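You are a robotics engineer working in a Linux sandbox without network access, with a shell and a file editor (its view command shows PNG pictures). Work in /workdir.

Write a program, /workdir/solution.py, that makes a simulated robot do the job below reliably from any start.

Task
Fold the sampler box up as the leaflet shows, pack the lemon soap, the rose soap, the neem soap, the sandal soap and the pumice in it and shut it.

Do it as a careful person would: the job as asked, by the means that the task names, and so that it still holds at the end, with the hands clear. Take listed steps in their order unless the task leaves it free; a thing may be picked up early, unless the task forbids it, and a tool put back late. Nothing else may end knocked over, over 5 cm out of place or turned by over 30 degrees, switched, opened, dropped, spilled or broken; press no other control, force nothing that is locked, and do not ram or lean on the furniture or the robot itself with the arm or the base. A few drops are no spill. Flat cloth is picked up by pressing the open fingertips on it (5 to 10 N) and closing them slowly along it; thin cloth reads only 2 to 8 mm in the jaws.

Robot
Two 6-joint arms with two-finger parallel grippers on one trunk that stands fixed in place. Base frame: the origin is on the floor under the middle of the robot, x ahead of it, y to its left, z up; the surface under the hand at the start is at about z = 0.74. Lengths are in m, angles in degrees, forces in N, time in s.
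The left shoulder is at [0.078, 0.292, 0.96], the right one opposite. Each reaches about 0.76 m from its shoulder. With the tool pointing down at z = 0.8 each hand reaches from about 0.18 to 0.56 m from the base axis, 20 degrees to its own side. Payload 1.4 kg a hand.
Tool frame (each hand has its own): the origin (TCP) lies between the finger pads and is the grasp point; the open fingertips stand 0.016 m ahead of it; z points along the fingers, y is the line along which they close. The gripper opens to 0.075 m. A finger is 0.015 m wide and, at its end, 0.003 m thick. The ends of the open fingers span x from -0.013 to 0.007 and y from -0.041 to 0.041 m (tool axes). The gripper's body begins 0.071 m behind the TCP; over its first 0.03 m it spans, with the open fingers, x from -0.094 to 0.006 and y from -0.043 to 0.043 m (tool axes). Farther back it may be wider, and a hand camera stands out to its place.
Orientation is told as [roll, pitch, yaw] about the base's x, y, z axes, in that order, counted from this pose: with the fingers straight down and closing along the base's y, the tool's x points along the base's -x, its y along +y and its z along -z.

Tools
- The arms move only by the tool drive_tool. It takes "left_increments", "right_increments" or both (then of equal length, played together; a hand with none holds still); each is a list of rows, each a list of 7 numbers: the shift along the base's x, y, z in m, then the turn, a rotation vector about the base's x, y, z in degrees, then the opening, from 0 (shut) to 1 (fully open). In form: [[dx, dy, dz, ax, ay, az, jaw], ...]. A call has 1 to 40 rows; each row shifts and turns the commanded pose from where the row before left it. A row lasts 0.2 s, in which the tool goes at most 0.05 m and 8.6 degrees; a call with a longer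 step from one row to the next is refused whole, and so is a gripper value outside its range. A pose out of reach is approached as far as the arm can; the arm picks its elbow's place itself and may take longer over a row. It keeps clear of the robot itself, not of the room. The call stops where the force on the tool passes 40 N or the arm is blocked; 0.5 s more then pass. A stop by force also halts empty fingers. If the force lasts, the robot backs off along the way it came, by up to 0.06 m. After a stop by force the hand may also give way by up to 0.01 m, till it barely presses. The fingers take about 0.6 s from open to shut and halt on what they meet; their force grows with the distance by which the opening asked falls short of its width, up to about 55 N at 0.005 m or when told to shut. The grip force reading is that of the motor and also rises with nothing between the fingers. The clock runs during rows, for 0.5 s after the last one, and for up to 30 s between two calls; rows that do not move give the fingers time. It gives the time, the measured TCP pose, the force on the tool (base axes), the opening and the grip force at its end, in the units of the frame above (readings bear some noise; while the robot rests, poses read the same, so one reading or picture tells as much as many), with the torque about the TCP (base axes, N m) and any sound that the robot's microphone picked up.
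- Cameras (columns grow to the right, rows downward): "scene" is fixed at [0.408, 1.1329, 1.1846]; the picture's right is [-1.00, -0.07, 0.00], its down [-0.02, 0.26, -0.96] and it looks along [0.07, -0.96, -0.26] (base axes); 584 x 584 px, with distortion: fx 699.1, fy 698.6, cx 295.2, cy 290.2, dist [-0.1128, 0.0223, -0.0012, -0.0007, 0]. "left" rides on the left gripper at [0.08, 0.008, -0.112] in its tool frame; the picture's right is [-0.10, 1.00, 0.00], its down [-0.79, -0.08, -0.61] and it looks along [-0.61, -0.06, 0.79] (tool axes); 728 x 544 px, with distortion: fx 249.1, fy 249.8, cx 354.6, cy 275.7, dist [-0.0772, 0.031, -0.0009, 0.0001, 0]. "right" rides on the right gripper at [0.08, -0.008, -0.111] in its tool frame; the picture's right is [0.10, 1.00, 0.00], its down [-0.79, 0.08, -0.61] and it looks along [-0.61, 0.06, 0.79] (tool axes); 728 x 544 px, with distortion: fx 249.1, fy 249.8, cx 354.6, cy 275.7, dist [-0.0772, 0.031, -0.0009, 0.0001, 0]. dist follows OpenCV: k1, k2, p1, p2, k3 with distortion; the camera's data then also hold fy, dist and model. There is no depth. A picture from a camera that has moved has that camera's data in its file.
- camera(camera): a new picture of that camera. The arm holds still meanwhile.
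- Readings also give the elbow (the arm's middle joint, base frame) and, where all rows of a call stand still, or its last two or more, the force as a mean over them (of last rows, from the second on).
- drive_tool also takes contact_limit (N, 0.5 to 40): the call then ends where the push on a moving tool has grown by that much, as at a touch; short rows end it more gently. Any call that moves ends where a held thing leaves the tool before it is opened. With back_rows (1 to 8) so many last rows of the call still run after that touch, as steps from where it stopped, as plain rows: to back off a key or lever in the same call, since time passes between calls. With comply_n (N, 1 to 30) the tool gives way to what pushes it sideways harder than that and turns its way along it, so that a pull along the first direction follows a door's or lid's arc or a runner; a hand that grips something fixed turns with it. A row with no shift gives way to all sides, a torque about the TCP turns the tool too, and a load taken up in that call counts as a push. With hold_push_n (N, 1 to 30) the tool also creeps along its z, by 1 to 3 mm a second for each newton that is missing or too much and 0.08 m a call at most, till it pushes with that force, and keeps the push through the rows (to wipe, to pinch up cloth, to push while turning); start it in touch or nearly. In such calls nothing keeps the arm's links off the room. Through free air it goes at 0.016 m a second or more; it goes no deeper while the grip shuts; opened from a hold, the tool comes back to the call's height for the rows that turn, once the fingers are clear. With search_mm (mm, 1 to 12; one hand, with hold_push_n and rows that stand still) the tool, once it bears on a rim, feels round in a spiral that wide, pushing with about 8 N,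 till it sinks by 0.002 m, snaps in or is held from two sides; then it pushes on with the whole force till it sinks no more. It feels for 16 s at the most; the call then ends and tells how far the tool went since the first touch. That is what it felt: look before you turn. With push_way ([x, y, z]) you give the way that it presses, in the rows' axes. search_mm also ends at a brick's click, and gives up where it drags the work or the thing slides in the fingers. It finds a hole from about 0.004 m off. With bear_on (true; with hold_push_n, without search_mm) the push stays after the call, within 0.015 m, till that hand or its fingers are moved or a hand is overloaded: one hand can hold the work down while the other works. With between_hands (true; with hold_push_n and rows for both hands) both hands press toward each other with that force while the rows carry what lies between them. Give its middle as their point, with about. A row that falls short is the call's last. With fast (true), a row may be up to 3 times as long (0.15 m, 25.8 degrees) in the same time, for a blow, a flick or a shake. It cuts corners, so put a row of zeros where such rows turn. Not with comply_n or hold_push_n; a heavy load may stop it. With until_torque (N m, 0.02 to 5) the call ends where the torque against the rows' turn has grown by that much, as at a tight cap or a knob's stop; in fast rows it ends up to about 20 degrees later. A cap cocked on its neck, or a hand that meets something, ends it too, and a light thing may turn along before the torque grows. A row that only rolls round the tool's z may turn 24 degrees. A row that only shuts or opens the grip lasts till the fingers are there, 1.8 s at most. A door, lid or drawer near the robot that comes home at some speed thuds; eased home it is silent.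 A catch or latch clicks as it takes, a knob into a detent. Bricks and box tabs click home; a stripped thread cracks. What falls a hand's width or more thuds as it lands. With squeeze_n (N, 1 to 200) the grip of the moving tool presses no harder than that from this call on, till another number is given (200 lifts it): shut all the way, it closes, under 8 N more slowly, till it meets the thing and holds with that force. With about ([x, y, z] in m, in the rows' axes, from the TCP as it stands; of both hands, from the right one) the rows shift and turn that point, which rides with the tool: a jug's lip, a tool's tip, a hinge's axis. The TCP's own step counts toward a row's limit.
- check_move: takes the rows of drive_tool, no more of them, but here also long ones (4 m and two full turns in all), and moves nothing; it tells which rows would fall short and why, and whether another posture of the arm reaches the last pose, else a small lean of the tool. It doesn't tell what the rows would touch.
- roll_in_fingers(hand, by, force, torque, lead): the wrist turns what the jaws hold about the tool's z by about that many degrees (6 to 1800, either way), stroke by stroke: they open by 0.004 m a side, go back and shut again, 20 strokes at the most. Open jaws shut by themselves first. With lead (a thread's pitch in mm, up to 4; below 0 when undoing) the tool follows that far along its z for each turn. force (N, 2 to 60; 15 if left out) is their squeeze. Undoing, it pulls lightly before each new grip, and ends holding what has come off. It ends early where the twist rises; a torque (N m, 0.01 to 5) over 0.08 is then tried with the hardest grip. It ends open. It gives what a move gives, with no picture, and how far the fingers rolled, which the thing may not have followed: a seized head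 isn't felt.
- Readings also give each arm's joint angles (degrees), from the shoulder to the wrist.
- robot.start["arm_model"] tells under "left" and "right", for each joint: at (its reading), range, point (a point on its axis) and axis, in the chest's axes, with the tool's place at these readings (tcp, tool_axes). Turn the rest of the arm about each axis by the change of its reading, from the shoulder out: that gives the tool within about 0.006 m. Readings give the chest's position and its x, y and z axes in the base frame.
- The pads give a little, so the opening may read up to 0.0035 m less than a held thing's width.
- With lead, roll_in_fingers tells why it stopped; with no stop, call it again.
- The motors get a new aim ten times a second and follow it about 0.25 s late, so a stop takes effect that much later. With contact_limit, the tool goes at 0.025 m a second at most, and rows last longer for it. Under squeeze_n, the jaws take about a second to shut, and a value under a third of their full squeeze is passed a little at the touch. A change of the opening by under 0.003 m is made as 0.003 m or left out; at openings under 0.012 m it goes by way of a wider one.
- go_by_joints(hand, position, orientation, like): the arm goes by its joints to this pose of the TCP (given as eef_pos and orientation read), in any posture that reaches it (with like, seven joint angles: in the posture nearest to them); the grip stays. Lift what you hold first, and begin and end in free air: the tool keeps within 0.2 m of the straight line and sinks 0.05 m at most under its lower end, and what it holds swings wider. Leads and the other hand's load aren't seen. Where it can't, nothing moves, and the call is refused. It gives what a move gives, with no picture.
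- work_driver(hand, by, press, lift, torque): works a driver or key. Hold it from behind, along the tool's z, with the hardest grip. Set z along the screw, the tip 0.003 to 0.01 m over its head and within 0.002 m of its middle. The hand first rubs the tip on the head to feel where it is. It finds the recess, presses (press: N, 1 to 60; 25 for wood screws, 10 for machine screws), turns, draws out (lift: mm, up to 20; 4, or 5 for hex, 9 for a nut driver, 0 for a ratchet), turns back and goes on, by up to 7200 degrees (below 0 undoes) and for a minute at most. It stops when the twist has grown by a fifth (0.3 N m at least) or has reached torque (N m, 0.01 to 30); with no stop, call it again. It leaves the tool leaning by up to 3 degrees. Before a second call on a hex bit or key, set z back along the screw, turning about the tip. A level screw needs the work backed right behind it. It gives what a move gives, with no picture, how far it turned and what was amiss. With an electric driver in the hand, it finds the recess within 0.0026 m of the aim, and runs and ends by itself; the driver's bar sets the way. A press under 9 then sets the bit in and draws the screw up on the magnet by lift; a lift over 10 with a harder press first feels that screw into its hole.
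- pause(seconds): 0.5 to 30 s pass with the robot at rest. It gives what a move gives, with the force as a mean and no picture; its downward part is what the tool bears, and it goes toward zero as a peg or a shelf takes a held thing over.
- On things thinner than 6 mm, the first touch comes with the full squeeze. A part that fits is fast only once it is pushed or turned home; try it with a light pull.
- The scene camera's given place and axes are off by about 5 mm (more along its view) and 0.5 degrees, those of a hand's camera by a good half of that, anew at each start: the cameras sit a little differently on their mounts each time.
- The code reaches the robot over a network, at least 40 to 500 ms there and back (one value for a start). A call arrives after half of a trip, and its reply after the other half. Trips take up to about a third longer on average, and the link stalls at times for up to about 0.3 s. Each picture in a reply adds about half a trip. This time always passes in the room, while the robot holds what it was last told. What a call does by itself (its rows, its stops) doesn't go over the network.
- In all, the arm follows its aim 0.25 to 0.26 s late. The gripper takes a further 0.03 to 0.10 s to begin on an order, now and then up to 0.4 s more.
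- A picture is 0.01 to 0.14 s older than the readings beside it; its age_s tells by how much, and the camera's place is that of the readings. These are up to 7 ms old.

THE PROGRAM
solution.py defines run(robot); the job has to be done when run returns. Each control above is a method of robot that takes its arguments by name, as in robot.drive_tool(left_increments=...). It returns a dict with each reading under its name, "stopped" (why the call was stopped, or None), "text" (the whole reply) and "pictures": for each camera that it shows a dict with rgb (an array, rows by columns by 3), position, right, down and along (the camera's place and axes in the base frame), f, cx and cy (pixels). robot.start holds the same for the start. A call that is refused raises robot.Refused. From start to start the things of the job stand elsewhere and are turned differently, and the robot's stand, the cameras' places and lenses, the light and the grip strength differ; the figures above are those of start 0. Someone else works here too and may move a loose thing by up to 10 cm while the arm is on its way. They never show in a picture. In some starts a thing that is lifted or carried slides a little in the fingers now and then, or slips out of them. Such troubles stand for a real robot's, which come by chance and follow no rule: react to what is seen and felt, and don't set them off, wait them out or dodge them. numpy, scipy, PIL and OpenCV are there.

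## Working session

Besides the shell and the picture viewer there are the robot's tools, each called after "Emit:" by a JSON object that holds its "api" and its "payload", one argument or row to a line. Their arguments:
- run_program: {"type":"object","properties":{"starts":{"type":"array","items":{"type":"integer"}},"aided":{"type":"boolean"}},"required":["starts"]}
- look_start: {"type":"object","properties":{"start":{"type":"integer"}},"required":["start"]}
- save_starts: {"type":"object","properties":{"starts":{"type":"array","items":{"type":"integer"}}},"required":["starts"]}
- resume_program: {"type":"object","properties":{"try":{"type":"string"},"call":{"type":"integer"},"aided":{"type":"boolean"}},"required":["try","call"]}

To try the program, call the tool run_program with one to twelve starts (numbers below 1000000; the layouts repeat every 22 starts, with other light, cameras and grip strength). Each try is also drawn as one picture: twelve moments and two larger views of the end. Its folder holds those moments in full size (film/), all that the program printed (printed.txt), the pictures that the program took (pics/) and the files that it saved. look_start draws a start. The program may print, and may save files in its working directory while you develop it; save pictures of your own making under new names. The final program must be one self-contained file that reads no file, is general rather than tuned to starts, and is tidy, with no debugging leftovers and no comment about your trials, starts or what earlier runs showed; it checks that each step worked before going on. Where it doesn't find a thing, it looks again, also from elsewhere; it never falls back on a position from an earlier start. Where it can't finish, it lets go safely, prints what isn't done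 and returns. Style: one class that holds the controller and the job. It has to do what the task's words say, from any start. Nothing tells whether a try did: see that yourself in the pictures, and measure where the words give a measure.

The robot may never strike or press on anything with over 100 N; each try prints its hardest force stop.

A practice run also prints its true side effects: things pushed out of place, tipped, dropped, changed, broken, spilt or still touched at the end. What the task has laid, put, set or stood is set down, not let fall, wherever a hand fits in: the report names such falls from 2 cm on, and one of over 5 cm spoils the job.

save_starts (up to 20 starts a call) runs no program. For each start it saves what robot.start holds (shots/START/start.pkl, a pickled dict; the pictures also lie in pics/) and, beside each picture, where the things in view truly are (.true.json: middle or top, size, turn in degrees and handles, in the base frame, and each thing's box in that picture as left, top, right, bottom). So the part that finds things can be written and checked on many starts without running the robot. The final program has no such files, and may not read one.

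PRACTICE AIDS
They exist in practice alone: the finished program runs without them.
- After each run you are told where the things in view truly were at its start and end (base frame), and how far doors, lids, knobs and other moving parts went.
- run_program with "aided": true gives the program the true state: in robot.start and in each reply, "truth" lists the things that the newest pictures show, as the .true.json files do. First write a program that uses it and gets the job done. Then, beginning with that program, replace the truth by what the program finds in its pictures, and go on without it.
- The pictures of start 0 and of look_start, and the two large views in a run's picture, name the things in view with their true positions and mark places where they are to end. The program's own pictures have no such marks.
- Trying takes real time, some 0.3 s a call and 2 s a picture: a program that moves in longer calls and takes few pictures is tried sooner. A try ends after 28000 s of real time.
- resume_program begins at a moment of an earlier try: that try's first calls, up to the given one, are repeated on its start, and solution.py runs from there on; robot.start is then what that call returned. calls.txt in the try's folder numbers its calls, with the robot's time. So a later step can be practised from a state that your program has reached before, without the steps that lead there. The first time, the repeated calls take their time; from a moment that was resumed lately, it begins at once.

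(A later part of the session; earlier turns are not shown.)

```bash
cd /workdir; cat dev/ops.py
```

```text
NAME = {1: 'left', -1: 'right'}
cs = lambda a: (np.cos(np.radians(a)), np.sin(np.radians(a)))
def side_ori(s, tilt=30, lean=0): return Ry(lean) @ ori(-90 * s, tilt, 90 * s)
def finger_pts(side, w):
    zs = np.arange(16, -57, -2.); Z = [f[0] for f in FINGER][::-1]; a, b, t = [np.interp(zs, Z, [f[i] for f in FINGER][::-1]) for i in (1, 2, 3)]
    return np.vstack([np.c_[x, side * (w / 2 + y), zs - 16] for x in (a, b) for y in (0 * t, t)])
TIP0 = np.array([0, 0, 0.016])
class Ops(Exp):
    def ang(self, n): return self.truth[n]['now']
    def hold(self, s, u, v, tilt=30, f=20):
        g = NAME[s]; R = side_ori(s, tilt); off = np.array([0.004, 0, 0.016]); self.frame()
        self.home(g, [u, v, 85], R, 0); self.mv({g: [([u, v, 20], R, 0, off), ([u, v, 3], R, 0, off)]}, False)
        self.H = lambda fu=0, fv=0, fz=f: ([u, v, 2], R, 0, off, [fu, fv, -fz])
        self.mv({g: [self.H(0, -s * 2)]}, step=0.006); self.frame()
    def unhold(self, s):
        p, R, j, off, f = self.H(); self.mv({NAME[s]: [([p[0], p[1], 3], R, 0, off), ([p[0], p[1], 85], R, 0, off)]}, False)
    def park(self, s, z=130): self.home(NAME[s], [0, s * 200, z], side_ori(s, 20))
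    def wall(self, s):
        h, g = NAME[s], NAME[-s]; H = self.H; off = np.array([-0.002, -s * 0.0025, 0.016]); N = 11
        W = lambda d, z, R, fi=0, fz=0: ([0, s * d, z], R, 0, off, [0, -s * fi, fz])
        def E(a, R, fi, fz, r=49, dz=0):
            c, n = cs(a); return W(81.5 + r * c + 1.5 * n, 1.5 + r * n - 1.5 * c + dz, R, fi, fz)
        T = lambda t: ori(0, t, 90 * s)
        self.home(h, [0, s * 137, 70], T(0), 0); self.mv({h: [W(136, 20, T(0)), W(136, 5, T(0))]}, False); self.mv({h: [W(134, -1, T(0))]}, False, step=0.004)
        self.mv({h: [W(130.5, 0, T(0), 3, -2), W(130.5, 0, T(0), N, -3)], g: [H(), H(0, s * N * 0.8)]}, False, step=0.004)
        self.mv({h: [E(a, T(-t), N, z) for a, t, z in [(8, 3, 2), (15, 6, 2), (22, 9, 1), (28, 12, 0)]]}, step=0.003)
        self.mv({h: [W(138, 16, T(0)), W(138, 1.5, T(10))], g: [H()]}, step=0.01)
        self.mv({h: [E(7, T(10), 3, 0, dz=-5)] + [E(a, T(10), 8, 1, dz=-5) for a in (10, 20, 30, 40)], g: [H(), H(0, s * 6)]}, False, step=0.004)
        self.mv({h: [E(50, T(10), 6, 0, dz=-5), E(60, T(10), 5, 0, dz=-6), E(75, T(10), 4, 0, dz=-8), E(85, T(15), 4, 0, dz=-11)] + [E(a, T(20), 4 * cs(a)[1], 4 * cs(a)[0], 38) for a in (100, 112, 124, 136)], g: [H(0, s * 3)]}, step=0.006)
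        self.mv({h: [E(a, T(20), 8 * cs(a)[1], 8 * cs(a)[0], 38) for a in (144, 152, 161)]}, step=0.003)
        self.pause(8)
        self.mv({h: [E(a, T(20), 0, 0, 38) for a in (140, 120, 100, 80, 60)] + [W(110, 70, T(10))], g: [H()]}, step=0.015)
    def ear(self, s, e, top=152):
        h, g = NAME[s], NAME[-s]; self.frame(); near = e < 0
        def W(b, w, z, r, tilt=0, twist=0, f=1.5, lean=0):
            c, n = cs(b); d, nn = np.array([e * c, -s * n, 0]), np.array([e * n, s * c, 0]); R = ori(s * twist * near, tilt, 90 * s)
            P = finger_pts(-s, w) @ R.T; z0 = z - P[0, 2]; P = P[P[:, 2] + z0 < 50]
            k = np.exp(-(P @ nn - (P @ nn).min()) / 1.0); sup = k @ P / k.sum()
            p = np.array([e * 61, s * (81.5 + lean), 0]) + r * d + 1.5 * nn - sup
            return ([p[0], p[1], z0], R, w / 75, TIP0, list(-f * nn))
        b0 = min(0, self.ang(f"{h} {'front' if e < 0 else 'back'} ear")); a = W(b0 - 20, 0, 14, 45, 25, 50, 0, 1)
        self.home(h, [a[0][0], a[0][1] + s * 10, 70], a[1], 0); self.mv({h: [a]}, False)
        self.mv({h: [W(b0, 0, 14, 45, 25, 50, 0.5), W(0, 0, 14, 45, 25, 50, 1), W(15, 0, 14, 45, 25, 50, 1.5), W(30, 0, 14, 45, 25, 50, 1.5), W(45, 0, 20, 42, 20, 50)]}, step=0.006)
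        wid = lambda b, r=40: r * cs(b)[1] + 3
        self.mv({h: [W(60, 20, 30, 40, 10, 35), W(75, 52, 33, 40, 0, 15, 2), W(90, 58, 33, 40, f=2.5), W(105, 56, 33, 40, f=2.5), W(118, 48, 33, 40, f=2.5)]}, step=0.008)
        def Q(u, w, f=0): return ([e * u, s * (82 - w / 2), 33], R0, w / 75, TIP0, [-e * f, 0, 0])
        edge = 17 if near else 5
        self.mv({h: [Q(61 + edge - 26, wid(130), 3), Q(61 + edge - 30, wid(140), 3)]}, step=0.005)
        u = e * self.tip(h, TIP0)[0]; d = 61 + edge - u; w = 4 + d * np.tan(np.radians(180 - top)); print('   d', round(d, 1), 'w', round(w, 1))
        self.mv({h: [Q(61 + edge - 30, w, 3)]}, step=0.005); self.pause(6)
        self.mv({h: [Q(61 + edge - 28, 28), Q(61 + edge - 20, 38), Q(61 + edge - 14, 50)]}, False, step=0.012); p, R = self.cmd[h]; self.drive({h: [(p + [0, 0, 0.045], R, None)]}, quiet=True); print(self.angles())
    def pinch(self, s, u=-20, r=22, pitch=0, a=None):
        """take side wall s between the fingers; returns a waypoint maker"""
        g = NAME[s]; self.frame(); a = self.ang(NAME[s] + ' side') if a is None else a; c, n = cs(a)
        R = Rx(-s * (90 - a)) @ Ry(pitch) @ R0; P = lambda r: np.array([u, s * (81.5 + r * c), 1.5 + r * n])
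        self.home(g, P(85), R, 0.45); self.mv({g: [(P(r), R, 0.45, TIPC)]}, False); self.mv({g: [(P(r), R, 0, TIPC)]}, squeeze_n=200)
        def G(tip=0, cu=0, f=(0, 0, 0), jaw=0, d=(0, 0, 0), r=r):
            T = Ry(tip); c0 = np.array([cu, 0, 1.5]); return (c0 + T @ (P(r) - c0) + d, T @ R, jaw, TIPC, list(f))
        self.G = G; self.H = lambda fu=0, fv=0, fz=15: G(f=(fu, fv, -fz))
    def front(self, s, a0, v=42, tilt=23):
        h, g = NAME[s], NAME[-s]; self.frame()
        d = lambda t: np.array([-cs(t)[0], cs(t)[1]]); n = lambda t: np.array([-cs(t)[1], -cs(t)[0]])
        def P(a, b, c, r): return np.array([-64.5, 1.5]) + 49.1 * d(a) + 6.6 * d(a + b) + r * d(a + b + c) + 1.5 * n(a + b + c)
        def W(p, w, f=(0, 0), lean=0): return ([p[0], s * v, p[1]], side_ori(s, tilt, lean), w / 75, np.array([0.003, s * w / 2000, 0.016]), [f[0], 0, f[1]])
        A = lambda a, f=2.5: W(P(a, 0, 0, 45.8) + [-4.7, -13], 0, -f * n(a), -max(0, min(10, (a - 30) / 2)))
        a = A(a0 - 8, 0); self.home(h, [a[0][0] - 8, s * v, 130], a[1], 0); self.mv({h: [a]}, False)
        self.mv({h: [A(a) for a in np.linspace(a0, 60, 4)]}, step=0.006)
        self.mv({h: [A(a) for a in (70, 80)] + [W(P(90, 0, 0, 33) + [-2.5, 0], 0, (3, 0), -20)]}, step=0.006)
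        B = lambda b, c, w, lean=0, r=33, f=4: W(P(90, b, c, r) + [-2.5 * (b + c < 85), 0], w, -f * n(90 + b + c), lean)
        self.mv({h: [B(15, 5, 0, -20), B(30, 10, 0, -20), B(45, 15, 10, -15), B(55, 20, 25, -5), B(65, 25, 32)]}, step=0.005)
        self.mv({h: [W([-26, 52], 32, (0, -15))]}, step=0.004)
        wid = lambda b, c: P(90, b, c, 33)[0] + 66 + 2
        self.mv({h: [W([-26, 55], 42, (0, -4), 5)] + [B(b, c, wid(b, c), f=5) for b, c in ((80, 30), (85, 40))]}, step=0.004)
        self.mv({h: [B(b, c, wid(b, c), f=0) for b, c in ((85, 55), (90, 65), (90, 75))]}, step=0.004)
        off = np.array([0.003, 0, 0.016]); R = side_ori(s, tilt)
        self.mv({h: [([-61.2, s * v, 20], R, 0, off)]}, squeeze_n=30); print(self.r[h + '_gripper_width'], self.r['text'].split('\n')[-1])
        self.mv({h: [([-61.2, s * v, 20], R, 0.4, off), ([-61.2, s * v, 90], R, 0.4, off)]}, squeeze_n=200); self.cam(h)
    def nudge(self, s, u=-25, tilt=30):
        h = NAME[s]; self.frame(); R = side_ori(s, tilt); off = np.array([-0.008, 0, 0.016]); W = lambda v, z, f=0: ([u, s * v, z], R, 0, off, [0, -s * f, 0])
        self.home(h, [u, s * 105, 80], R, 0); self.mv({h: [W(102, 38), W(85, 38), W(80, 38, 2)]}, step=0.008); self.mv({h: [W(102, 38), W(102, 90)]})
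    def sounds(self): return [l for l in self.r['text'].split('\n') if not l.startswith(('left', 'right', 'chest', 'clock'))]
    def seat(self, s, v=35, tilt=20):
        h = NAME[s]; self.frame(); R = side_ori(s, tilt); off = np.array([0.003, 0, 0.016]); W = lambda z, f=0: ([-59.5, s * v, z], R, 0, off, [0, 0, -f])
        self.mv({h: [W(75), W(58)]}, False); self.mv({h: [W(52, 18)]}, step=0.003); print(self.sounds()); self.mv({h: [W(90)]})
    def letgo(self, s, up=0.06):
        g = NAME[s]; p, R = self.pose(g); self.drive({g: [(p, R, 0.45), (p, R, 0.45), (p + [0, 0, up], R, 0.45)]}, quiet=True)
    def under(self, s, a, R, r=122, v=100, edge=117.3, f=1.5, gap=0, c0=(64.5, 1.5)):
        """closed finger against the underside of a panel at angle a"""
        c, n = cs(a); d, nn = np.array([c, 0, n]), np.array([-n, 0, c]); P = np.vstack([finger_pts(1, 0), finger_pts(-1, 0)]) @ R.T
        P = P[v + s * P[:, 1] < edge]; k = np.exp((P @ nn - (P @ nn).max()) / 0.7); sup = k @ P / k.sum()
        p = np.array([c0[0], 0, c0[1]]) + r * d - (1.5 + gap) * nn - sup
        return ([p[0], s * v, p[2]], R, 0, TIP0, list(f * nn))
    def back(self, s):
        h, g = NAME[s], NAME[-s]; G = self.G; T = lambda p, t=50: Ry(p) @ ori(0, t, 90 * s)
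        self.mv({g: [G(-a, -66, (0, 0, -2)) for a in (6, 12, 17)]}, step=0.01)
        w = self.under(s, 22, T(-15), f=0); self.home(h, [w[0][0], s * 165, 110], w[1], 0); self.mv({h: [([w[0][0], s * 150, w[0][2]], *w[1:]), w]})
        self.mv({g: [G(-10, -66, (0, 0, -3)), G(-5, -66, (0, 0, -4)), G(f=(0, 0, -12))]}, step=0.01)
        self.mv({h: [self.under(s, a, T(-15)) for a in (30, 40, 50, 60)]}, step=0.012)
        self.mv({h: [self.under(s, a, T(-10)) for a in (70, 80, 90, 98)]}, step=0.012); self.pause(4)
        w = self.under(s, 45, T(-15), f=0)
        self.mv({h: [self.under(s, a, T(-10), f=0) for a in (80, 60)] + [w, ([w[0][0], s * 150, w[0][2] + 30], *w[1:])]}, step=0.02)
    def lidframe(self):
        a, b = self.ang('back wall'), self.ang('back wall') + self.ang('lid'); return np.array([64.5 + 49.2 * cs(a)[0], 0, 1.5 + 49.2 * cs(a)[1]]), Ry(-b)
    def wing(self, s, top=110, at=75):
        h = NAME[s]; self.frame(); o, L = self.lidframe()
        def W(gam, w, out=0, r=4):
            Rl = Rx(-s * (90 - gam)) @ R0; c, n = cs(gam); d, nn = np.array([0, s * c, n]), np.array([0, -s * n, c])
            return (o + L @ (np.array([at, s * 77, 0]) + (r + out) * d + 1.5 * nn), L @ Rl, w / 75, np.array([-0.002, -s * w / 2000, 0.016]))
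        a = W(50, 50, 55); self.home(h, a[0], a[1], a[2]); self.mv({h: [a, W(50, 50)]}); self.cam('scene')
        self.mv({h: [W(50, 30), W(55, 15), W(60, 0)]}, step=0.004)
        self.mv({h: [W(g, 0) for g in np.linspace(70, top, 5)]}, turn=4); self.pause(5); self.cam('scene')
        self.mv({h: [W(90, 0), W(80, 30), W(80, 40, 60)]})
    def backfold(self, s, top=68, p0=-45, x0=0.35):
        g = NAME[s]; self.pinch(s, u=25, r=20, pitch=p0, a=90); d = (x0 - self.pb[0]) * 1000 / self.Rb[0, 0]; G = self.G
        self.mv({g: [G(d=(d, 0, 0))]}, step=0.012)
        self.mv({g: [G(a, 64.5, (0, 0, -3), d=(d, 0, 0)) for a in np.linspace(0, top, 9)[1:]]}, turn=4); self.pause(5)
        self.mv({g: [G(a, 64.5, (0, 0, -1), d=(d, 0, 0)) for a in np.linspace(top, 0, 9)[1:]]}, turn=6); self.letgo(s); self.frame()
    def wingpose(self, s, gam, al=65, s0=70, r=8, w=0, back=0):
        o, L = self.lidframe(); c, n = cs(gam); d, nn = np.array([0, s * c, n]), np.array([0, -s * n, c])
        z = -(cs(al)[0] * np.array([1, 0, 0]) + cs(al)[1] * d); y = -s * nn; R = np.c_[np.cross(y, z), y, z]
        if R[0, 0] > 0: R = R @ Rz(180)
        return (o + L @ (np.array([s0, s * 77, 0]) + r * d - back * z), L @ R, w / 75, TIPC)
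    def wing1(self, s, g0=20, top=120):
        h = NAME[s]; self.frame(); W = lambda *a, **k: self.wingpose(s, *a, **k)
        a = W(g0, w=45, back=70); self.home(h, a[0] + [0, 0, 30], a[1], a[2]); self.mv({h: [a, W(g0, w=45)]}); self.cam('scene')
        ws = [W(g) for g in np.linspace(g0, top, 9)]; back = [W(g) for g in (top - 20, top - 45)]; out = [W(top - 45, w=30), W(top - 45, w=30, back=70)]
        self.mv({h: [W(g0, w=25), ws[0]]}); self.mv({h: ws[1:]}, turn=5); self.pause(4); self.cam('scene')
        self.mv({h: back}); self.mv({h: out})
    def raise_lid(self, s, x0=0.36, tr=45, lam=65, al=65, s0=42, v=58):
        """hand s takes the lid, the other one holds the tray"""
        h, g = NAME[s], NAME[-s]; self.pinch(-s, u=-5, r=20, pitch=13, a=90); G = self.G; d = np.array([(x0 - self.pb[0]) * 1000, 0, 0])
        self.mv({g: [G(d=d)]}, step=0.012); self.mv({g: [G(-a, -66, (0, 0, -1), d=d) for a in np.linspace(0, tr, 5)[1:]]})
        def F(t, b, lam, w, out=0, f=0):
            c0 = np.array([-66, 0, 1.5]); p = c0 + Ry(-t) @ [130.5, 0, 0] + (49.2 + s0) * np.array([cs(b)[0], 0, cs(b)[1]]) + d
            return (p + [0, s * (v + out), 0], Ry(90 - lam) @ side_ori(s, al), w / 75, TIPC, [-f * cs(b)[1], 0, f * cs(b)[0]])
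        sh = np.array([cs(lam)[1], 0, -cs(lam)[0]]) * 14
        a, b = F(tr, tr, lam, 70, 80), F(tr, tr, lam, 70); a, b = (a[0] + sh,) + a[1:], (b[0] + sh,) + b[1:]
        self.home(h, a[0] + [0, 0, 20], a[1], a[2]); self.mv({h: [a, b]})
        self.mv({h: [F(tr, tr + 8, lam - 4, 30), F(tr, tr + 12, tr + 12, 0)]}, squeeze_n=200); self.cam('scene')
        ts = np.linspace(0, 1, 6)[1:]; Rg = G(-tr)[1]
        self.mv({g: [G(-tr, -66, (0, 0, -1), d=d)]}, squeeze_n=10)
        self.mv({g: [(lambda w: (w[0], Rg) + w[2:])(G(-tr * (1 - t), -66, (0, 0, -4 * t), d=d)) for t in ts], h: [F(tr * (1 - t), tr + 12 + (78 - tr) * t, tr + 12 + (78 - tr) * t, 0, f=1.2 * t) for t in ts]}); self.pause(3); self.cam('scene'); print(self.angles())
        p, R = self.pose(g); self.drive({g: [(p, R, 0.4), (p, R, 0.4), (p - 0.06 * R[:, 2], R, 0.4)]}, quiet=True, squeeze_n=200); self.cam('scene'); print(self.angles())
    def lid(self, cam='scene'):
        self.cam(cam); t = self.truth['lid']; o, c, a = (np.array(t[k], float) for k in ('pivot', 'centre', 'axis')); x = (c - o) / np.linalg.norm(c - o); y = -a - (-a @ x) * x; y /= np.linalg.norm(y)
        self.pb, self.Rb = o, np.c_[x, y, np.cross(x, y)]; print('   lid', 'lid' in self.seen, o, np.round(x, 2), np.round(y, 2), self.angles())
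    def wing_turn(self, s, al=50, s0=58, top=112):
        h = NAME[s]; R = Ry(90) @ side_ori(s, al)
        def W(g, w=0, out=0): T = Rx(s * g); return (np.array([s0, s * 77, 0]) + T @ [0, s * (12 + out), 0], T @ R, w / 75, TIPC)
        a = W(0, 40, 55); self.home(h, a[0], a[1], a[2]); self.mv({h: [W(0, 40)]}); self.mv({h: [W(0)]}, False)
        self.mv({h: [W(g) for g in np.linspace(0, top, 9)[1:]]}); self.pause(4)
        self.mv({h: [W(90), W(68)]}, False); self.mv({h: [W(68, 30), W(68, 30, 45), W(30, 30, 70)]})
    def wing_press(self, s, al=60, s0=58, g0=62):
        h = NAME[s]; R = Ry(90) @ side_ori(s, al)
        def W(v, n, w, f=(0, 0)): return ([s0, s * v, n], R, w / 75, np.array([-0.005, np.sign(R[2, 1]) * w / 2000, 0.016]), [0, s * f[0], f[1]])
        def A(g, w=0, r=28, f=2, over=0):
            c, n = cs(g); return W(77 + r * c + 1.5 * n, r * n - 1.5 * c + over * c, w, (-f * n, f * c))
        self.mv({h: [W(125, 22, 55), W(97, 22, 55)]}); self.cam(h)
        self.mv({h: [A(g0, 55, over=6), A(75, 55, over=8), A(90, 55)]}, step=0.006); self.mv({h: [A(105, 50, f=3), A(120, 45, f=3), W(55, 22, 38, (-3, 0))]}, step=0.006); self.cam(h)
        self.mv({h: [W(44, 20, 30, (-2, 0))]}, step=0.006); self.mv({h: [W(44, 14, 19), W(44, 4, 0)]}, step=0.004, squeeze_n=200); self.pause(3); print(self.r[h + '_gripper_width']); self.cam(h)
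    def cur(self, h):
        p, R = self.C[h].true(*self.cmd[h]); return self.Rb.T @ (p + R @ TIPC - self.pb) * 1000, self.Rb.T @ R
    def slip(self, s, w=40, out=80):
        h = NAME[s]; p, R = self.cur(h); d = np.array([0, 0, w / 2 - 8]); self.mv({h: [(p + d * 0.5, R, w / 150), (p + d, R, w / 75), (p + d, R, w / 75), (p + d + [0, s * out, 0], R, w / 75)]})
    def regrip(self, s, s0=32, v=56, al=70):
        h = NAME[s]; p, R = self.cur(h); R2 = Ry(90) @ side_ori(s, al)
        self.mv({h: [(p + [0, 0, 3], R, 0.2), (p + [0, 0, 3], R, 0.2), ([s0, s * v, p[2] + 3], R2, 0.2)]}, step=0.01); self.mv({h: [([s0, s * v, p[2] - 2], R2, 0)]})
    def flap_turn(self, s, al=38, v=25, top=106, lean=28):
        h, g = NAME[s], NAME[-s]; R = Ry(90) @ side_ori(s, al); pg, Rg = self.cur(g)
        def W(gam, b, w=0, out=0): T = Ry(-gam); return (Ry(b) @ (np.array([119.2, 0, 0]) + T @ ([12, s * v, 0] - out * R[:, 2])), Ry(b) @ T @ R, w / 75, TIPC)
        G = lambda b: (Ry(b) @ pg, Ry(b) @ Rg, 0, TIPC)
        a = W(0, 0, 40, 65); self.home(h, a[0], a[1], a[2]); self.mv({h: [W(0, 0, 40)]}); self.mv({h: [W(0, 0)]}, False)
        ts = np.linspace(0, 1, 9)[1:]; self.mv({h: [W(top * t, lean * t) for t in ts], g: [G(lean * t) for t in ts]}); self.pause(4)
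        self.mv({h: [W(85, lean / 2), W(64, 0)], g: [G(lean / 2), G(0)]}, False); self.mv({h: [W(64, 0, 30), W(64, 0, 30, 55), W(30, 0, 30, 70)]})
    def flap_press(self, s, al=30, v=20, g0=60):
        h = NAME[s]; R = Ry(90) @ side_ori(s, al)
        def W(x, n, w, f=(0, 0)): return ([x, s * v, n], R, w / 75, np.array([0.001, np.sign(R[2, 1]) * w / 2000, 0.016]), [f[0], 0, f[1]])
        def A(g, w=0, r=28, f=2.5, over=0):
            c, n = cs(g); return W(119.2 + r * c + 1.5 * n, r * n - 1.5 * c + over * c, w, (-f * n, f * c))
        self.mv({h: [W(165, 22, 55), W(140, 22, 55)]}); self.cam(h)
        self.mv({h: [A(g0, 55, over=6), A(75, 55, over=8), A(90, 55)]}, step=0.006); self.mv({h: [A(105, 50, f=3), A(120, 45, f=3), W(97, 22, 38, (-3, 0))]}, step=0.006); self.cam(h)
        self.mv({h: [W(84, 20, 30, (-2, 0))]}, step=0.006); self.mv({h: [W(84, 14, 19), W(84, 5, 0)]}, step=0.004, squeeze_n=200); self.pause(5); print(self.r[h + '_gripper_width']); self.cam(h)
        self.mv({h: [W(84, 15, 20), W(84, 30, 45), W(130, 35, 55), W(170, 35, 55)]})
    def wing_let(self, s, al=60, s0=58):
        h = NAME[s]; R = Ry(90) @ side_ori(s, al)
        def W(v, n, w): return ([s0, s * v, n], R, w / 75, np.array([-0.005, np.sign(R[2, 1]) * w / 2000, 0.016]))
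        def A(g, w=0, r=28):
            c, n = cs(g); return W(77 + r * c + 1.5 * n, r * n - 1.5 * c, w)
        self.mv({h: [W(46, 14, 19), W(50, 20, 35), A(125, 45)]}, step=0.004); self.mv({h: [A(g, 50) for g in (115, 105, 95, 85)]}, step=0.002); self.mv({h: [W(135, 28, 55)]})
    def drag(self, s, dx, dy=0):
        h = NAME[s]; self.frame(); R = side_ori(s, 10); d = self.Rb.T @ [dx, dy, 0]; self.home(h, [0, 0, 90], R, 0)
        self.mv({h: [([0, 0, 8], R, 0, TIP0)]}, False); self.mv({h: [([0, 0, 3], R, 0, TIP0, [0, 0, -5]), (d + [0, 0, 3], R, 0, TIP0, [2, 0, -5])]}, step=0.008); self.mv({h: [(d + [0, 0, 90], R, 0, TIP0)]}); self.frame()
    def shut(self, s, r=30):
        h, g = NAME[s], NAME[-s]; self.cam('scene'); self.frame(); b0, l0 = self.ang('back wall'), self.ang('lid')
        Rg = side_ori(-s, 55, 0); S = lambda u, z=38, f=0, v=70: ([u, -s * v, z], Rg, 0, TIP0, [f, 0, 0])
        self.home(g, S(-76, 100)[0], Rg, 0); self.mv({g: [S(-76), S(-72)]}); off = np.array([0.004, 0, 0.016])
        def W(b, l, f=0, pitch=0, r=r, ft=0):
            c, n = cs(b + l); nn = np.array([-n, 0, c]); p = np.array([64.5 + 49.2 * cs(b)[0] + r * c, -s * 30, 1.5 + 49.2 * cs(b)[1] + r * n]) - 1.5 * nn
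            return (p, Ry(pitch) @ R0, 0.9, off, list(f * nn + ft * np.array([c, 0, n])))
        R = W(0, 0, 0, 0)[1]; u = 64.5 + 49.2 * cs(b0)[0] + 119 * cs(b0 + l0)[0] + 12
        self.home(h, [u - 20, 0, 170], Ry(-32) @ R, 0.9); self.mv({h: [([u + 2, 0, 140], Ry(-30) @ R, 0.9, off), ([u + 26, 0, 80], Ry(-30) @ R, 0.9, off)]}); self.mv({h: [([130, -s * 20, 77], Ry(-12) @ R, 0.9, off)]}, step=0.012)
        self.mv({h: [W(70, 28, 1.5, 0)], g: [S(-72, f=1)]}, step=0.012); self.mv({h: [W(90, 30, 2, 0)]}, step=0.006); self.cam(h)
        for l in (40, 47, 54):
            self.mv({h: [W(91, l, 2 + l / 30, 0, ft=0.7)]}, step=0.004); print(self.sounds())
            if l in (50, 70): self.cam(h)
        self.cam('scene'); self.W = W
```

```bash
cd /workdir; cat dev/lid.py
```

```text
def lidT(b, l, t=0):
    c0 = np.array([-66, 0, 1.5]); T = Ry(-t)
    return c0 + T @ (np.array([64.5 + 49.2 * cs(b)[0], 0, 1.5 + 49.2 * cs(b)[1]]) - c0), T @ Ry(-b - l)
def lidW(s, F, w=0, out=0, **k): return wingW(s, F, 0, w, out - 32, s0=52, al=55, **k)
def wingW(s, F, g=0, w=0, out=0, f=(0, 0, 0), al=50, s0=62, lam=0, sh=0):
    o, L = F; T = Rx(s * g)
    return (o + L @ (np.array([s0, s * 77, -sh]) + T @ [0, s * (12 + out), 0]), L @ T @ Ry(90 - lam) @ side_ori(s, al), w / 75, TIPC, list(f))
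def flapW(s, F, g=0, w=0, out=0, al=38, v=38):
    o, L = F; T = Ry(-g); R = Ry(90) @ side_ori(s, al)
    return (o + L @ (np.array([119.2, 0, 0]) + T @ ([12, s * v, 0] - out * R[:, 2])), L @ T @ R, w / 75, TIPC)
class Lid(Ops):
    def seenlid(self):
        self.cam('scene'); t = self.truth['lid']; o, c, a = (np.array(t[k], float) for k in ('pivot', 'centre', 'axis')); x = (c - o) / np.linalg.norm(c - o); y = -a - (-a @ x) * x; y /= np.linalg.norm(y)
        F = self.Rb.T @ (o - self.pb) * 1000, self.Rb.T @ np.c_[x, y, np.cross(x, y)]
        print('   lid', 'lid' in self.seen, np.round(F[0]), 'abs %.0f' % np.degrees(np.arctan2(F[1][2, 0], F[1][0, 0])), 'yaw %.1f' % np.degrees(np.arctan2(-F[1][0, 1], F[1][1, 1])), self.angles()); return F
    def up(self, s, x0=0.36, tr=45):
        h, g = NAME[s], NAME[-s]; self.pinch(-s, u=-5, r=20, pitch=13, a=90); G = self.G; d = np.array([(x0 - self.pb[0]) * 1000, 0, 0])
        self.mv({g: [G(d=d)]}, step=0.012); self.mv({g: [G(-a, -66, (0, 0, -1), d=d) for a in np.linspace(0, tr, 5)[1:]]})
        self.pb = self.pb + self.Rb @ d / 1000; F = lidT(0, 0, tr)
        a, b = lidW(s, F, w=60, out=85, lam=20, sh=10), lidW(s, F, w=60, lam=20, sh=10)
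        self.home(h, a[0] + [0, 0, 20], a[1], a[2]); self.mv({h: [a, b]})
        self.mv({h: [lidW(s, lidT(10, 0, tr), w=25, lam=10), lidW(s, lidT(20, 0, tr))]}, squeeze_n=200)
        self.mv({h: [lidW(s, lidT(b, 0, tr)) for b in (30, 40, 48)]}, step=0.012)
        p, R = self.pose(g); self.drive({g: [(p, R, 0.4), (p, R, 0.4), (p - 0.05 * R[:, 2], R, 0.4)]}, quiet=True, squeeze_n=200)
        self.home(g, [-20, -s * 200, 150], side_ori(-s, 45, -10), 0.6)
        self.mv({h: [lidW(s, lidT(48 + 42 * t, 0, tr * (1 - t))) for t in np.linspace(0, 1, 6)[1:]]})
        self.mv({h: [lidW(s, lidT(90, l)) for l in (10, 20, 32)]}); self.pause(3)
        self.mv({h: [lidW(s, lidT(b, l)) for b, l in ((80, 32), (62, 28))]}, step=0.015); F = self.seenlid()
        a = wingW(-s, F, w=45, out=60); self.home(g, a[0], a[1], a[2]); self.mv({g: [wingW(-s, F, w=45)]}); self.mv({g: [wingW(-s, F)]})
    def wings(self, s, F, top=105, keep=False):
        h = NAME[s]
        self.mv({h: [wingW(s, F, g) for g in np.linspace(0, top, 9)[1:]]}); self.pause(3)
        self.mv({h: [wingW(s, F, 85), wingW(s, F, 62)]}, turn=4)
    def wingoff(self, s, F):
        self.mv({NAME[s]: [wingW(s, F, 62, 30), wingW(s, F, 62, 30), wingW(s, F, 62, 30, 45), wingW(s, F, 30, 30, 70)]})
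    def flap(self, s, F, top=106):
        h, g = NAME[s], NAME[-s]; a = flapW(s, F, 0, 40, 65); self.home(h, a[0], a[1], a[2]); self.mv({h: [flapW(s, F, 0, 40)]}); self.mv({h: [flapW(s, F)]}, False)
        ts = np.linspace(0, 1, 9)[1:]; Ft = lambda t: lidT(52 - 14 * t, 38 - 14 * t)
        self.mv({h: [flapW(s, Ft(t), top * t) for t in ts], g: [wingW(-s, Ft(t), 62) for t in ts]}); self.pause(3); F = Ft(1)
        self.mv({h: [flapW(s, F, 85), flapW(s, F, 64)]}, turn=4); self.mv({h: [flapW(s, F, 64, 30), flapW(s, F, 64, 30), flapW(s, F, 64, 30, 55), flapW(s, F, 30, 30, 70)]})
        self.wingoff(-s, F)
    def grasp(self, h, xy, yaw, p, z=0.751):
        R = Rz(yaw) @ Ry(-p) @ R0; return np.array([xy[0], xy[1], z]) - R @ [-0.004, 0, 0.009], R
    def wgo(self, h, P, R, w, joint=False, **k):
        a = self.C[h].read(P, R)
        if joint:
            qa, qb = ik(h, *self.cmd[h])[0], ik(h, *a)[0]; n = int(max(1, np.abs(qb - qa).max() / 7))
            return self.drive({h: [(*fk(h, qa + (qb - qa) * (i + 1) / n), w / 75) for i in range(n)]}, quiet=True, step=0.045, turn=8.4)
        return self.drive({h: [(*a, w / 75)]}, quiet=True, **k)
    def pack(self, name, h, k, p, slot):
        self.cam('scene') if name not in self.truth else None
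        t = self.truth[name]; W = 52 if k else 34; up = np.array([0, 0, 0.1])
        P, R = max((self.grasp(h, t['centre'], t['yaw'] + 90 * k + a, p) for a in (0, 180)), key=lambda g: ik(h, *self.C[h].read(*g))[1])
        self.wgo(h, P + up, R, W + 18, True); self.wgo(h, P + up * 0.15, R, W + 18); self.wgo(h, P, R, W + 18, step=0.008); self.wgo(h, P, R, 0, squeeze_n=15); w = self.r[h + '_gripper_width']
        self.wgo(h, P + up, R, 0); self.wgo(h, np.array([min(P[0], self.pb[0] + 0.02), P[1] + 0.04 * SG[h] * (P[0] > self.pb[0] + 0.05), P[2] + 0.1]), R, 0) if P[0] > self.pb[0] + 0.05 else None; self.frame(); c = self.pb + self.Rb @ [slot[0] / 1000, slot[1] / 1000, 0]
        P, R = self.grasp(h, c, np.degrees(np.arctan2(self.Rb[1, 0], self.Rb[0, 0])), p, 0.7545)
        self.wgo(h, P + up * 0.8, R, 0, True); self.wgo(h, P + up * 0.1, R, 0, step=0.02); self.wgo(h, P, R, 0, step=0.005); self.wgo(h, P, R, W + 4); self.wgo(h, P + up, R, W + 4, step=0.02)
        t = self.truth[name]; print(f'#{self.n}', name, w, np.round(self.Rb.T @ (np.array(t['centre']) - self.pb) * 1000), t['yaw'], self.angles())
    def tuck_wings(self, b0, l0, tilt=58):
        off = np.array([-0.008, 0, 0.016]); self.frame()
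        def W(s, b, l, g, f=0, gap=0, fn=0, pitch=0, d=22, s0=78):
            o, L = lidT(b, l); T = L @ Rx(s * g); nn = T @ [0, 0, 1]
            return (o + L @ [s0, s * 77, 0] + T @ [0, s * d, -1.5 - gap], side_ori(s, tilt, pitch), 0, off, list(f * np.array([0, -s, 0]) + fn * L[:, 2]))
        both = lambda *a, **k: {NAME[s]: [W(s, *a, **k)] for s in (1, -1)}
        for s in (1, -1): a = W(s, b0, l0, 58, pitch=-5); self.home(NAME[s], a[0] + [0, s * 40, 10], a[1], 0)
        self.mv(both(b0, l0, 58, gap=6, pitch=-5)); self.mv(both(b0 + 3, l0 + 3, 75, 1.5, pitch=-5), step=0.005); self.mv(both(b0 + 8, l0 + 6, 98, 3.5, pitch=-8), step=0.005)
        for b, l, fn, pitch in ((58, 42, 0.3, -12), (74, 45, 0.6, -18), (83, 52, 0.9, -22), (88, 62, 1.2, -25)): self.mv(both(b, l, 98, 3.5, fn=fn, pitch=pitch), step=0.008)
        self.cam('scene'); self.mv(both(88, 62, 90, gap=3, pitch=-25), step=0.004); self.mv(both(88, 62, 90, gap=45, pitch=-25)); self.pause(2); self.seenlid()
    def tuck_flap(self, s):
        h, g = NAME[s], NAME[-s]; self.frame(); b, l0 = self.ang('back wall'), self.ang('lid'); off = np.array([0.004, 0, 0.016]); u = 66 + 49 * cs(b)[0] * 0.7
        S = lambda u, z, f=0: ([u, 0, z], R0, 0.9, off, [-f, 0, 0])
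        self.home(g, [u + 25, -s * 100, 130], R0, 0.9); self.mv({g: [S(u + 14, 110), S(u + 14, 32), S(u + 1, 32)]})
        def F(l, gam, f=0, r=27, gap=0, ft=0):
            o, L = lidT(b, l); T = L @ Ry(-gam); nn = T[:, 2]
            return (o + L @ [119.2, s * 15, 0] + T @ [r, 0, -4 - gap], side_ori(s, 45, -12), 0, TIP0, list(f * nn + ft * T[:, 0]))
        a = F(l0, 58, gap=14); self.home(h, a[0] + [0, s * 60, 30], a[1], 0); self.mv({h: [a]}); self.cam(g)
        for l, gam, f, ft in ((l0, 68, 1, 0), (l0 + 1, 82, 2.2, 0), (max(l0 + 2, 62), 100, 3.8, 0), (70, 102, 4, 1.2), (76, 100, 4, 1.5)):
            self.mv({h: [F(l, gam, f, ft=ft)], g: [S(u, 32, f)]}, step=0.004)
        self.cam('scene'); self.mv({h: [F(76, 100, gap=12)], g: [S(u, 32)]}, step=0.004); a = F(76, 100, gap=12); self.mv({h: [(a[0] + [0, s * 130, 40],) + a[1:]]})
        self.mv({g: [S(u + 12, 32), S(u + 12, 100), S(-30, 100)]}); self.cam('scene'); P = lambda z, f=0: ([-35, 0, z], R0, 0.9, TIP0, [0, 0, -f])
        self.mv({g: [P(82), P(60, 4), P(53, 10)]}, step=0.005); print(self.sounds()); self.mv({g: [P(56), P(120)]}, step=0.01); self.pause(5); self.terse = 0; self.seenlid()

    def press(self, s, F, ws=(17,), al=60, s0=66, r=29):
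        h = NAME[s]; o, L = F; R = Ry(90) @ side_ori(s, al)
        def W(v, n, w, f=(0, 0)): return (o + L @ [s0, s * v, n], L @ R, w / 75, np.array([-0.008, np.sign(R[2, 1]) * w / 2000, 0.016]), list(L @ [0, s * f[0], f[1]]))
        def A(g, w, f=2.3, dn=0, dv=0):
            c, n = cs(g); return W(77 + r * c + 1.5 * n - dv, r * n - 1.5 * c + dn, w, (-f * n, f * c))
        self.mv({h: [W(125, 23, 52), W(101, 23, 52)]}, False)
        for i, w in enumerate(ws):
            self.mv({h: [A(60, 52, 0.5, 1), A(66, 52, 1.2, 5, 2), A(78, 52, 1.8, 5, 4), A(90, 50, 2.2, 1, 6)]}, step=0.005)
            self.mv({h: [A(105, 42, 2.3, 0, 6), A(120, 32, 2.3, 0, 5), A(135, 25, 1.5, 0, 3), W(77 + r * cs(152)[0] - 2, w - 1.5, w)]}, step=0.004); self.pause(6); print('   w', self.r[h + '_gripper_width'])
            self.mv({h: [A(135, 25, 1, 0, 2), A(120, 32, 1, 0, 2)]}, step=0.003); self.mv({h: [A(105, 40, 0.5, 0, 1), A(90, 46, 0), A(75, 52, 0), W(100, 27, 52)]}, step=0.002)
    def towing(self, s, F):
        self.mv({NAME[s]: [lidW(s, F, 20), lidW(s, F, 20), wingW(s, F, 0, 20)]}, False); self.mv({NAME[s]: [wingW(s, F)]})
    def unfork(self, s, F, al=60, s0=64):
        o, L = F; self.mv({NAME[s]: [(o + L @ [s0, s * 140, 0], L @ Ry(90) @ side_ori(s, al), 55 / 75, TIPC)]})
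    def flapgrip(self, s, F):
        h = NAME[s]; a = flapW(s, F, 0, 40, 65); self.home(h, a[0], a[1], a[2]); self.mv({h: [flapW(s, F, 0, 40)]}, False); self.mv({h: [flapW(s, F)]})
    def flapturn(self, s, b0=62, l0=28, top=104):
        h, g = NAME[s], NAME[-s]; ts = np.linspace(0, 1, 9)[1:]; Ft = lambda t: lidT(b0 + (38 - b0) * t, l0 + (22 - l0) * t); R = Ry(90) @ side_ori(-s, 60)
        def S(t, f=1.2): o, L = Ft(t); return (o + L @ [25, -s * 55, -1.5], L @ R, 55 / 75, np.array([-0.005, -np.sign(R[2, 1]) * 55 / 2000, 0.016]), list(f * L[:, 2]))
        o, L = Ft(0); self.mv({g: [(o + L @ [40, -s * 110, -8],) + S(0, 0)[1:], (o + L @ [25, -s * 55, -8],) + S(0, 0)[1:]]})
        self.mv({h: [flapW(s, Ft(t), top * t) for t in ts], g: [S(t) for t in ts]}); self.pause(3); F = Ft(1)
        self.mv({h: [flapW(s, F, 85), flapW(s, F, 64)], g: [S(1, 0)]}, turn=4); self.mv({h: [flapW(s, F, 64, 30), flapW(s, F, 64, 30), flapW(s, F, 64, 30, 55), flapW(s, F, 30, 30, 70)]})
        o, L = F; self.mv({g: [(o + L @ [25, -s * 55, -8],) + S(1, 0)[1:], (o + L @ [55, -s * 130, -8],) + S(1, 0)[1:]]})
    def close(self, s):
        h, g = NAME[s], NAME[-s]; self.frame(); b0, l0, g0 = self.ang('back wall'), self.ang('lid'), self.ang('lid flap')
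        def F(b, l, gam, f=0, pitch=0, r=26, gap=0, tilt=35):
            o, L = lidT(b, l); T = L @ Ry(-gam); nn = T[:, 2]; R = side_ori(s, tilt, pitch); P = np.vstack([finger_pts(1, 0), finger_pts(-1, 0)]); P = P[P[:, 2] > -1] @ R.T
            return (o + L @ [119.2, 0, 0] + T @ [r, 0, -1.5 - gap - (P @ nn).max()], R, 0, TIP0, list(f * nn))
        a = F(b0, l0, g0, gap=10, pitch=-10); self.home(h, a[0] + [0, s * 110, 20], a[1], 0); self.mv({h: [a]})
        for k in ((55, 32, g0 + 3, 0.5, -10), (72, 40, g0 + 8, 0.9, -10), (78, 55, g0 + 12, 1.1, -10)): self.mv({h: [F(*k)]}, step=0.008)
        S = lambda u, z=38, f=0: ([u, 0, z], side_ori(-s, 30, 3), 0, TIP0, [-f, 0, 0]); self.frame()
        self.home(g, [100, -s * 130, 90], S(0)[1], 0); self.mv({g: [S(95, 70), S(84)]}, False); self.cam('scene')
        for k, u, f in (((86, 58, 74, 1.3, -12), 73, 0.8), ((88, 61, 88, 2.4, -15), 71, 2), ((89, 64, 102, 3.4, -15), 70.5, 3.2), ((89, 71, 103, 3.4, -18), 70.5, 3.2), ((89, 77, 101, 3.2, -20), 70.5, 3)):
            self.mv({h: [F(*k)], g: [S(u, f=f)]}, step=0.004)
        self.cam('scene'); P = lambda u, z, f=0: ([u, 0, z], side_ori(s, 30, -10), 0, TIP0, [0, 0, -f])
        self.mv({h: [F(89, 77, 101, 0, -20, gap=10)], g: [S(70.5, f=1)]}, step=0.004); self.mv({h: [P(-70, 100), P(-38, 100)]}); self.mv({h: [P(-38, 80), P(-42, 56, 3), P(-42, 54, 8)]}, step=0.005); print(self.sounds())
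        self.mv({h: [P(-42, 58), P(-42, 110)], g: [S(76), S(90)]}, step=0.01); self.mv({h: [([-42, s * 200, 130], P(0, 0)[1], 0, TIP0)], g: [([90, -s * 200, 130], S(0)[1], 0, TIP0)]}); self.pause(5); self.terse = 0; self.seenlid()
    def press(self, s, F, al=60, s0=62, v=46):
        h = NAME[s]; o, L = F; R = Ry(90) @ side_ori(s, al)
        def W(v, n, w, f=(0, 0)): return (o + L @ [s0, s * v, n], L @ R, w / 75, np.array([-0.005, np.sign(R[2, 1]) * w / 2000, 0.016]), list(L @ [0, s * f[0], f[1]]))
        def A(g, w=0, r=28, f=2, over=0):
            c, n = cs(g); return W(77 + r * c + 1.5 * n, r * n - 1.5 * c + over * c, w, (-f * n, f * c))
        self.mv({h: [W(125, 22, 55), W(99, 22, 55)]}, False)
        self.mv({h: [A(62, 55, over=6), A(75, 55, over=8), A(90, 55), A(105, 55, f=3), A(120, 50, f=3), W(55, 22, 42, (-3, 0)), W(v, 20, 36, (-2, 0))]}, step=0.006)
        self.mv({h: [W(v, 14, 22), W(v, 4, 0)]}, step=0.004, squeeze_n=200); self.pause(4); print('   w', self.r[h + '_gripper_width'])
        self.mv({h: [W(v + 2, 14, 19), W(50, 20, 35), A(125, 45, f=0)]}, step=0.004); self.mv({h: [A(g, 50, f=0) for g in (115, 105, 95, 85)]}, step=0.003); self.mv({h: [W(100, 28, 55)]})
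    def close(self, s):
        h, g = NAME[s], NAME[-s]; self.frame(); b0, l0, g0 = self.ang('back wall'), self.ang('lid'), self.ang('lid flap'); T0 = np.vstack([finger_pts(1, 0), finger_pts(-1, 0)]); T0 = T0[T0[:, 2] > -1]
        def F(b, l, gam, f=0, pitch=-10, r=27, gap=0, tilt=45):
            o, L = lidT(b, l); T = L @ Ry(-gam); nn = T[:, 2]; R = side_ori(s, tilt, pitch)
            return (o + L @ [119.2, s * 10, 0] + T @ [r, 0, -1.5 - gap - (T0 @ R.T @ nn).max()], R, 0, TIP0, list(f * nn))
        def G(b, l, f=0, gap=0, r=45, ft=0):
            o, L = lidT(b, l); nn = L[:, 2]; R = side_ori(-s, 48, -3)
            return (o + L @ [r, -s * 14, -1.5 - gap - (T0 @ R.T @ nn).max()], R, 0, TIP0, list(f * nn + ft * L[:, 0]))
        S = lambda u, z, f=0: ([u, s * 10, z], side_ori(s, 45, -12), 0, TIP0, [f, 0, 0])
        a = F(b0, l0, g0, gap=10); self.home(h, a[0] + [0, s * 110, 20], a[1], 0); self.mv({h: [a]})
        self.mv({h: [F(b0 + (82 - b0) * t, l0 + (54 - l0) * t, g0 + 9 * min(1, 3 * t), 1.1 * min(1, 3 * t)) for t in np.linspace(0, 1, 9)]}, step=0.012)
        a = G(84, 52, gap=12); self.home(g, a[0] + [20, -s * 110, 20], a[1], 0); self.mv({g: [a, G(84, 54, 1)]}, step=0.02); self.cam('scene')
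        self.mv({g: [G(88, 64, 2.5, ft=0.8)]}, step=0.005); a = F(84, 54, 65, gap=10); self.mv({h: [a, S(-95, 110), S(-92, 60)]}); self.cam(h)
        self.mv({h: [S(-70, 60, 1.5)]}, step=0.006); self.mv({h: [S(-55.5, 58, 2.6)], g: [G(88, 65, 3.3, ft=1.2)]}, step=0.004); self.cam(h)
        self.mv({g: [G(89, 72, 4.5, ft=1.2)]}, step=0.003); self.mv({g: [G(89, 79, 5, ft=1.2)]}, step=0.003); self.cam('scene')
        P = lambda u, z, f=0: ([u, s * 10, z], side_ori(s, 45, -12), 0, TIP0, [0, 0, -f])
        self.mv({h: [S(-70, 60), P(-70, 90), P(-42, 88)]}, step=0.015); self.mv({h: [P(-42, 76), P(-44, 57, 3), P(-44, 54.5, 8)], g: [G(89, 80, 3), G(90, 89, 2)]}, step=0.005); print(self.sounds()); self.pause(4)
        self.mv({g: [G(90, 89, gap=30)]}, step=0.01); self.mv({h: [P(-44, 58), P(-44, 110)]}, step=0.008); self.mv({h: [([-42, s * 200, 130], P(0, 0)[1], 0, TIP0)], g: [([30, -s * 200, 130], G(90, 90)[1], 0, TIP0)]}); self.terse = 0; self.pause(10); self.seenlid()
    def servo(self, paths, n=2, tol=1.0, cap=12, **k):
        self.bias = getattr(self, 'bias', {}); B = lambda h, w: (np.array(w[0]) + self.bias.get(h, 0),) + tuple(w[1:])
        self.mv({h: [B(h, w) for w in ws] for h, ws in paths.items()}, **k)
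        for i in range(n):
            e = {h: np.array(ws[-1][0]) - self.tip(h, ws[-1][3]) for h, ws in paths.items()}; print('      err', {h[0]: np.round(v, 1) for h, v in e.items()})
            if max(np.abs(v).max() for v in e.values()) < tol: break
            for h in e: self.bias[h] = np.clip(self.bias.get(h, 0) + e[h] * [1.1, 1, 0.8], -cap, cap)
            self.mv({h: [B(h, ws[-1])] for h, ws in paths.items()}, **k)
    def close(self, s):
        h, g = NAME[s], NAME[-s]; self.frame(); b0, l0, g0 = self.ang('back wall'), self.ang('lid'), self.ang('lid flap'); T0 = np.vstack([finger_pts(1, 0), finger_pts(-1, 0)]); T0 = T0[T0[:, 2] > -1]
        def sup(R, nn): P = T0 @ R.T; k = np.exp((P @ nn - (P @ nn).max()) / 0.7); return k @ P / k.sum() * [1, 0, 1]
        def F(b, l, gam, f=0, pitch=-12, r=30, gap=0, tilt=45):
            o, L = lidT(b, l); T = L @ Ry(-gam); nn = T[:, 2]; R = side_ori(s, tilt, pitch)
            return (o + L @ [119.2, s * 12, 0] + T @ [r, 0, -1.5 - gap] - sup(R, nn), R, 0, TIP0, list(f * nn))
        def G(b, l, f=0, gap=0, r=42, ft=0):
            o, L = lidT(b, l); nn = L[:, 2]; R = side_ori(-s, 48, -3)
            return (o + L @ [r, -s * 42, -1.5 - gap] - sup(R, nn), R, 0, TIP0, list(f * nn + ft * L[:, 0]))
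        a = F(b0, l0, g0, gap=10); self.home(h, a[0] + [0, s * 110, 20], a[1], 0); self.mv({h: [a]})
        self.mv({h: [F(b0 + (89 - b0) * t, l0 + (47 - l0) * t, g0 + 9 * min(1, 3 * t), 1.1 * min(1, 3 * t), r=28) for t in np.linspace(0, 1, 9)]}, step=0.012)
        a = G(89, 46, gap=12); self.home(g, a[0] + [20, -s * 110, 20], a[1], 0); self.mv({g: [a, G(89, 47, 0.5)]}, step=0.02)
        def K(l, gam, f=(0, 0), r=27, sr=78, up=0, more=0, b=89, A=None):
            o, L = lidT(b, l); B = o + L @ [sr, 0, -1.5]; A = o + L @ ([119.2, 0, 0] + Ry(-gam) @ [r, 0, -1.5]) if A is None else np.array(A); d = B - A; w = np.linalg.norm(d)
            return ((A + B) / 2 + [0, s * 20, up], side_ori(s, 45, -np.degrees(np.arctan2(d[2], d[0]))), min(1, w / 75), np.array([0.004, 0, 0.016]), [f[0], 0, -f[1]])
        S = lambda u, z=38, f=0: (np.array([u, s * 20, z]), side_ori(-s, 35, 3), 0, TIP0, [-f, 0, 0])
        self.servo({g: [G(89, 54, 2.3), G(89, 61, 2.4)]}, step=0.008, n=1); self.mv({h: [F(89, 47, 65, gap=10), K(63, 56, up=30), K(63, 56, up=8)]}); self.mv({h: [K(63, 56, (-0.5, 1))]}, step=0.004); self.bias = {}
        self.mv({g: [G(89, 61, gap=12), S(92, 75), S(84)]}); self.mv({g: [S(72, f=0.5)]}, step=0.006); self.cam(h)
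        self.servo({h: [K(63, 68, (0.2, 1)), K(64, 80, (1, 1)), K(64, 92, (2, 1)), K(65, 105, (3.2, 1))], g: [S(71, f=f) for f in (0.8, 1.4, 2.3, 3.3)]}, step=0.004, n=1); self.cam(h)
        self.mv({h: [K(69, 105, (3.2, 1.5)), K(73, 103, (3.2, 1.5)), K(78, 0, (3.2, 3), A=(-54, 0, 55))], g: [S(71, f=3.3)]}, step=0.003); self.cam(h); self.bias = {}
        self.mv({h: [K(80, 0, (1.5, 3.5), A=(-58, 0, 55)), K(82, 0, (0, 3.5), A=(-63, 0, 55))], g: [S(71, f=1.5)]}, step=0.0015); self.mv({h: [K(86, 0, (0, 3), A=(-69, 0, 55)), K(90, 0, (0, 4), A=(-73, 0, 53)), K(90, 0, (0, 8), A=(-73, 0, 53))]}, step=0.003); print(self.sounds()); self.pause(6); self.cam(h)
        self.mv({g: [S(74), S(90)]}, step=0.005); self.mv({h: [K(l, 0, A=(-74, 0, z)) for l, z in ((90, 53), (86, 60), (80, 70))]}, step=0.003); self.mv({h: [K(80, 0, A=(-74, 0, 70), up=70)]}); self.terse = 0; self.pause(10); self.seenlid()
```

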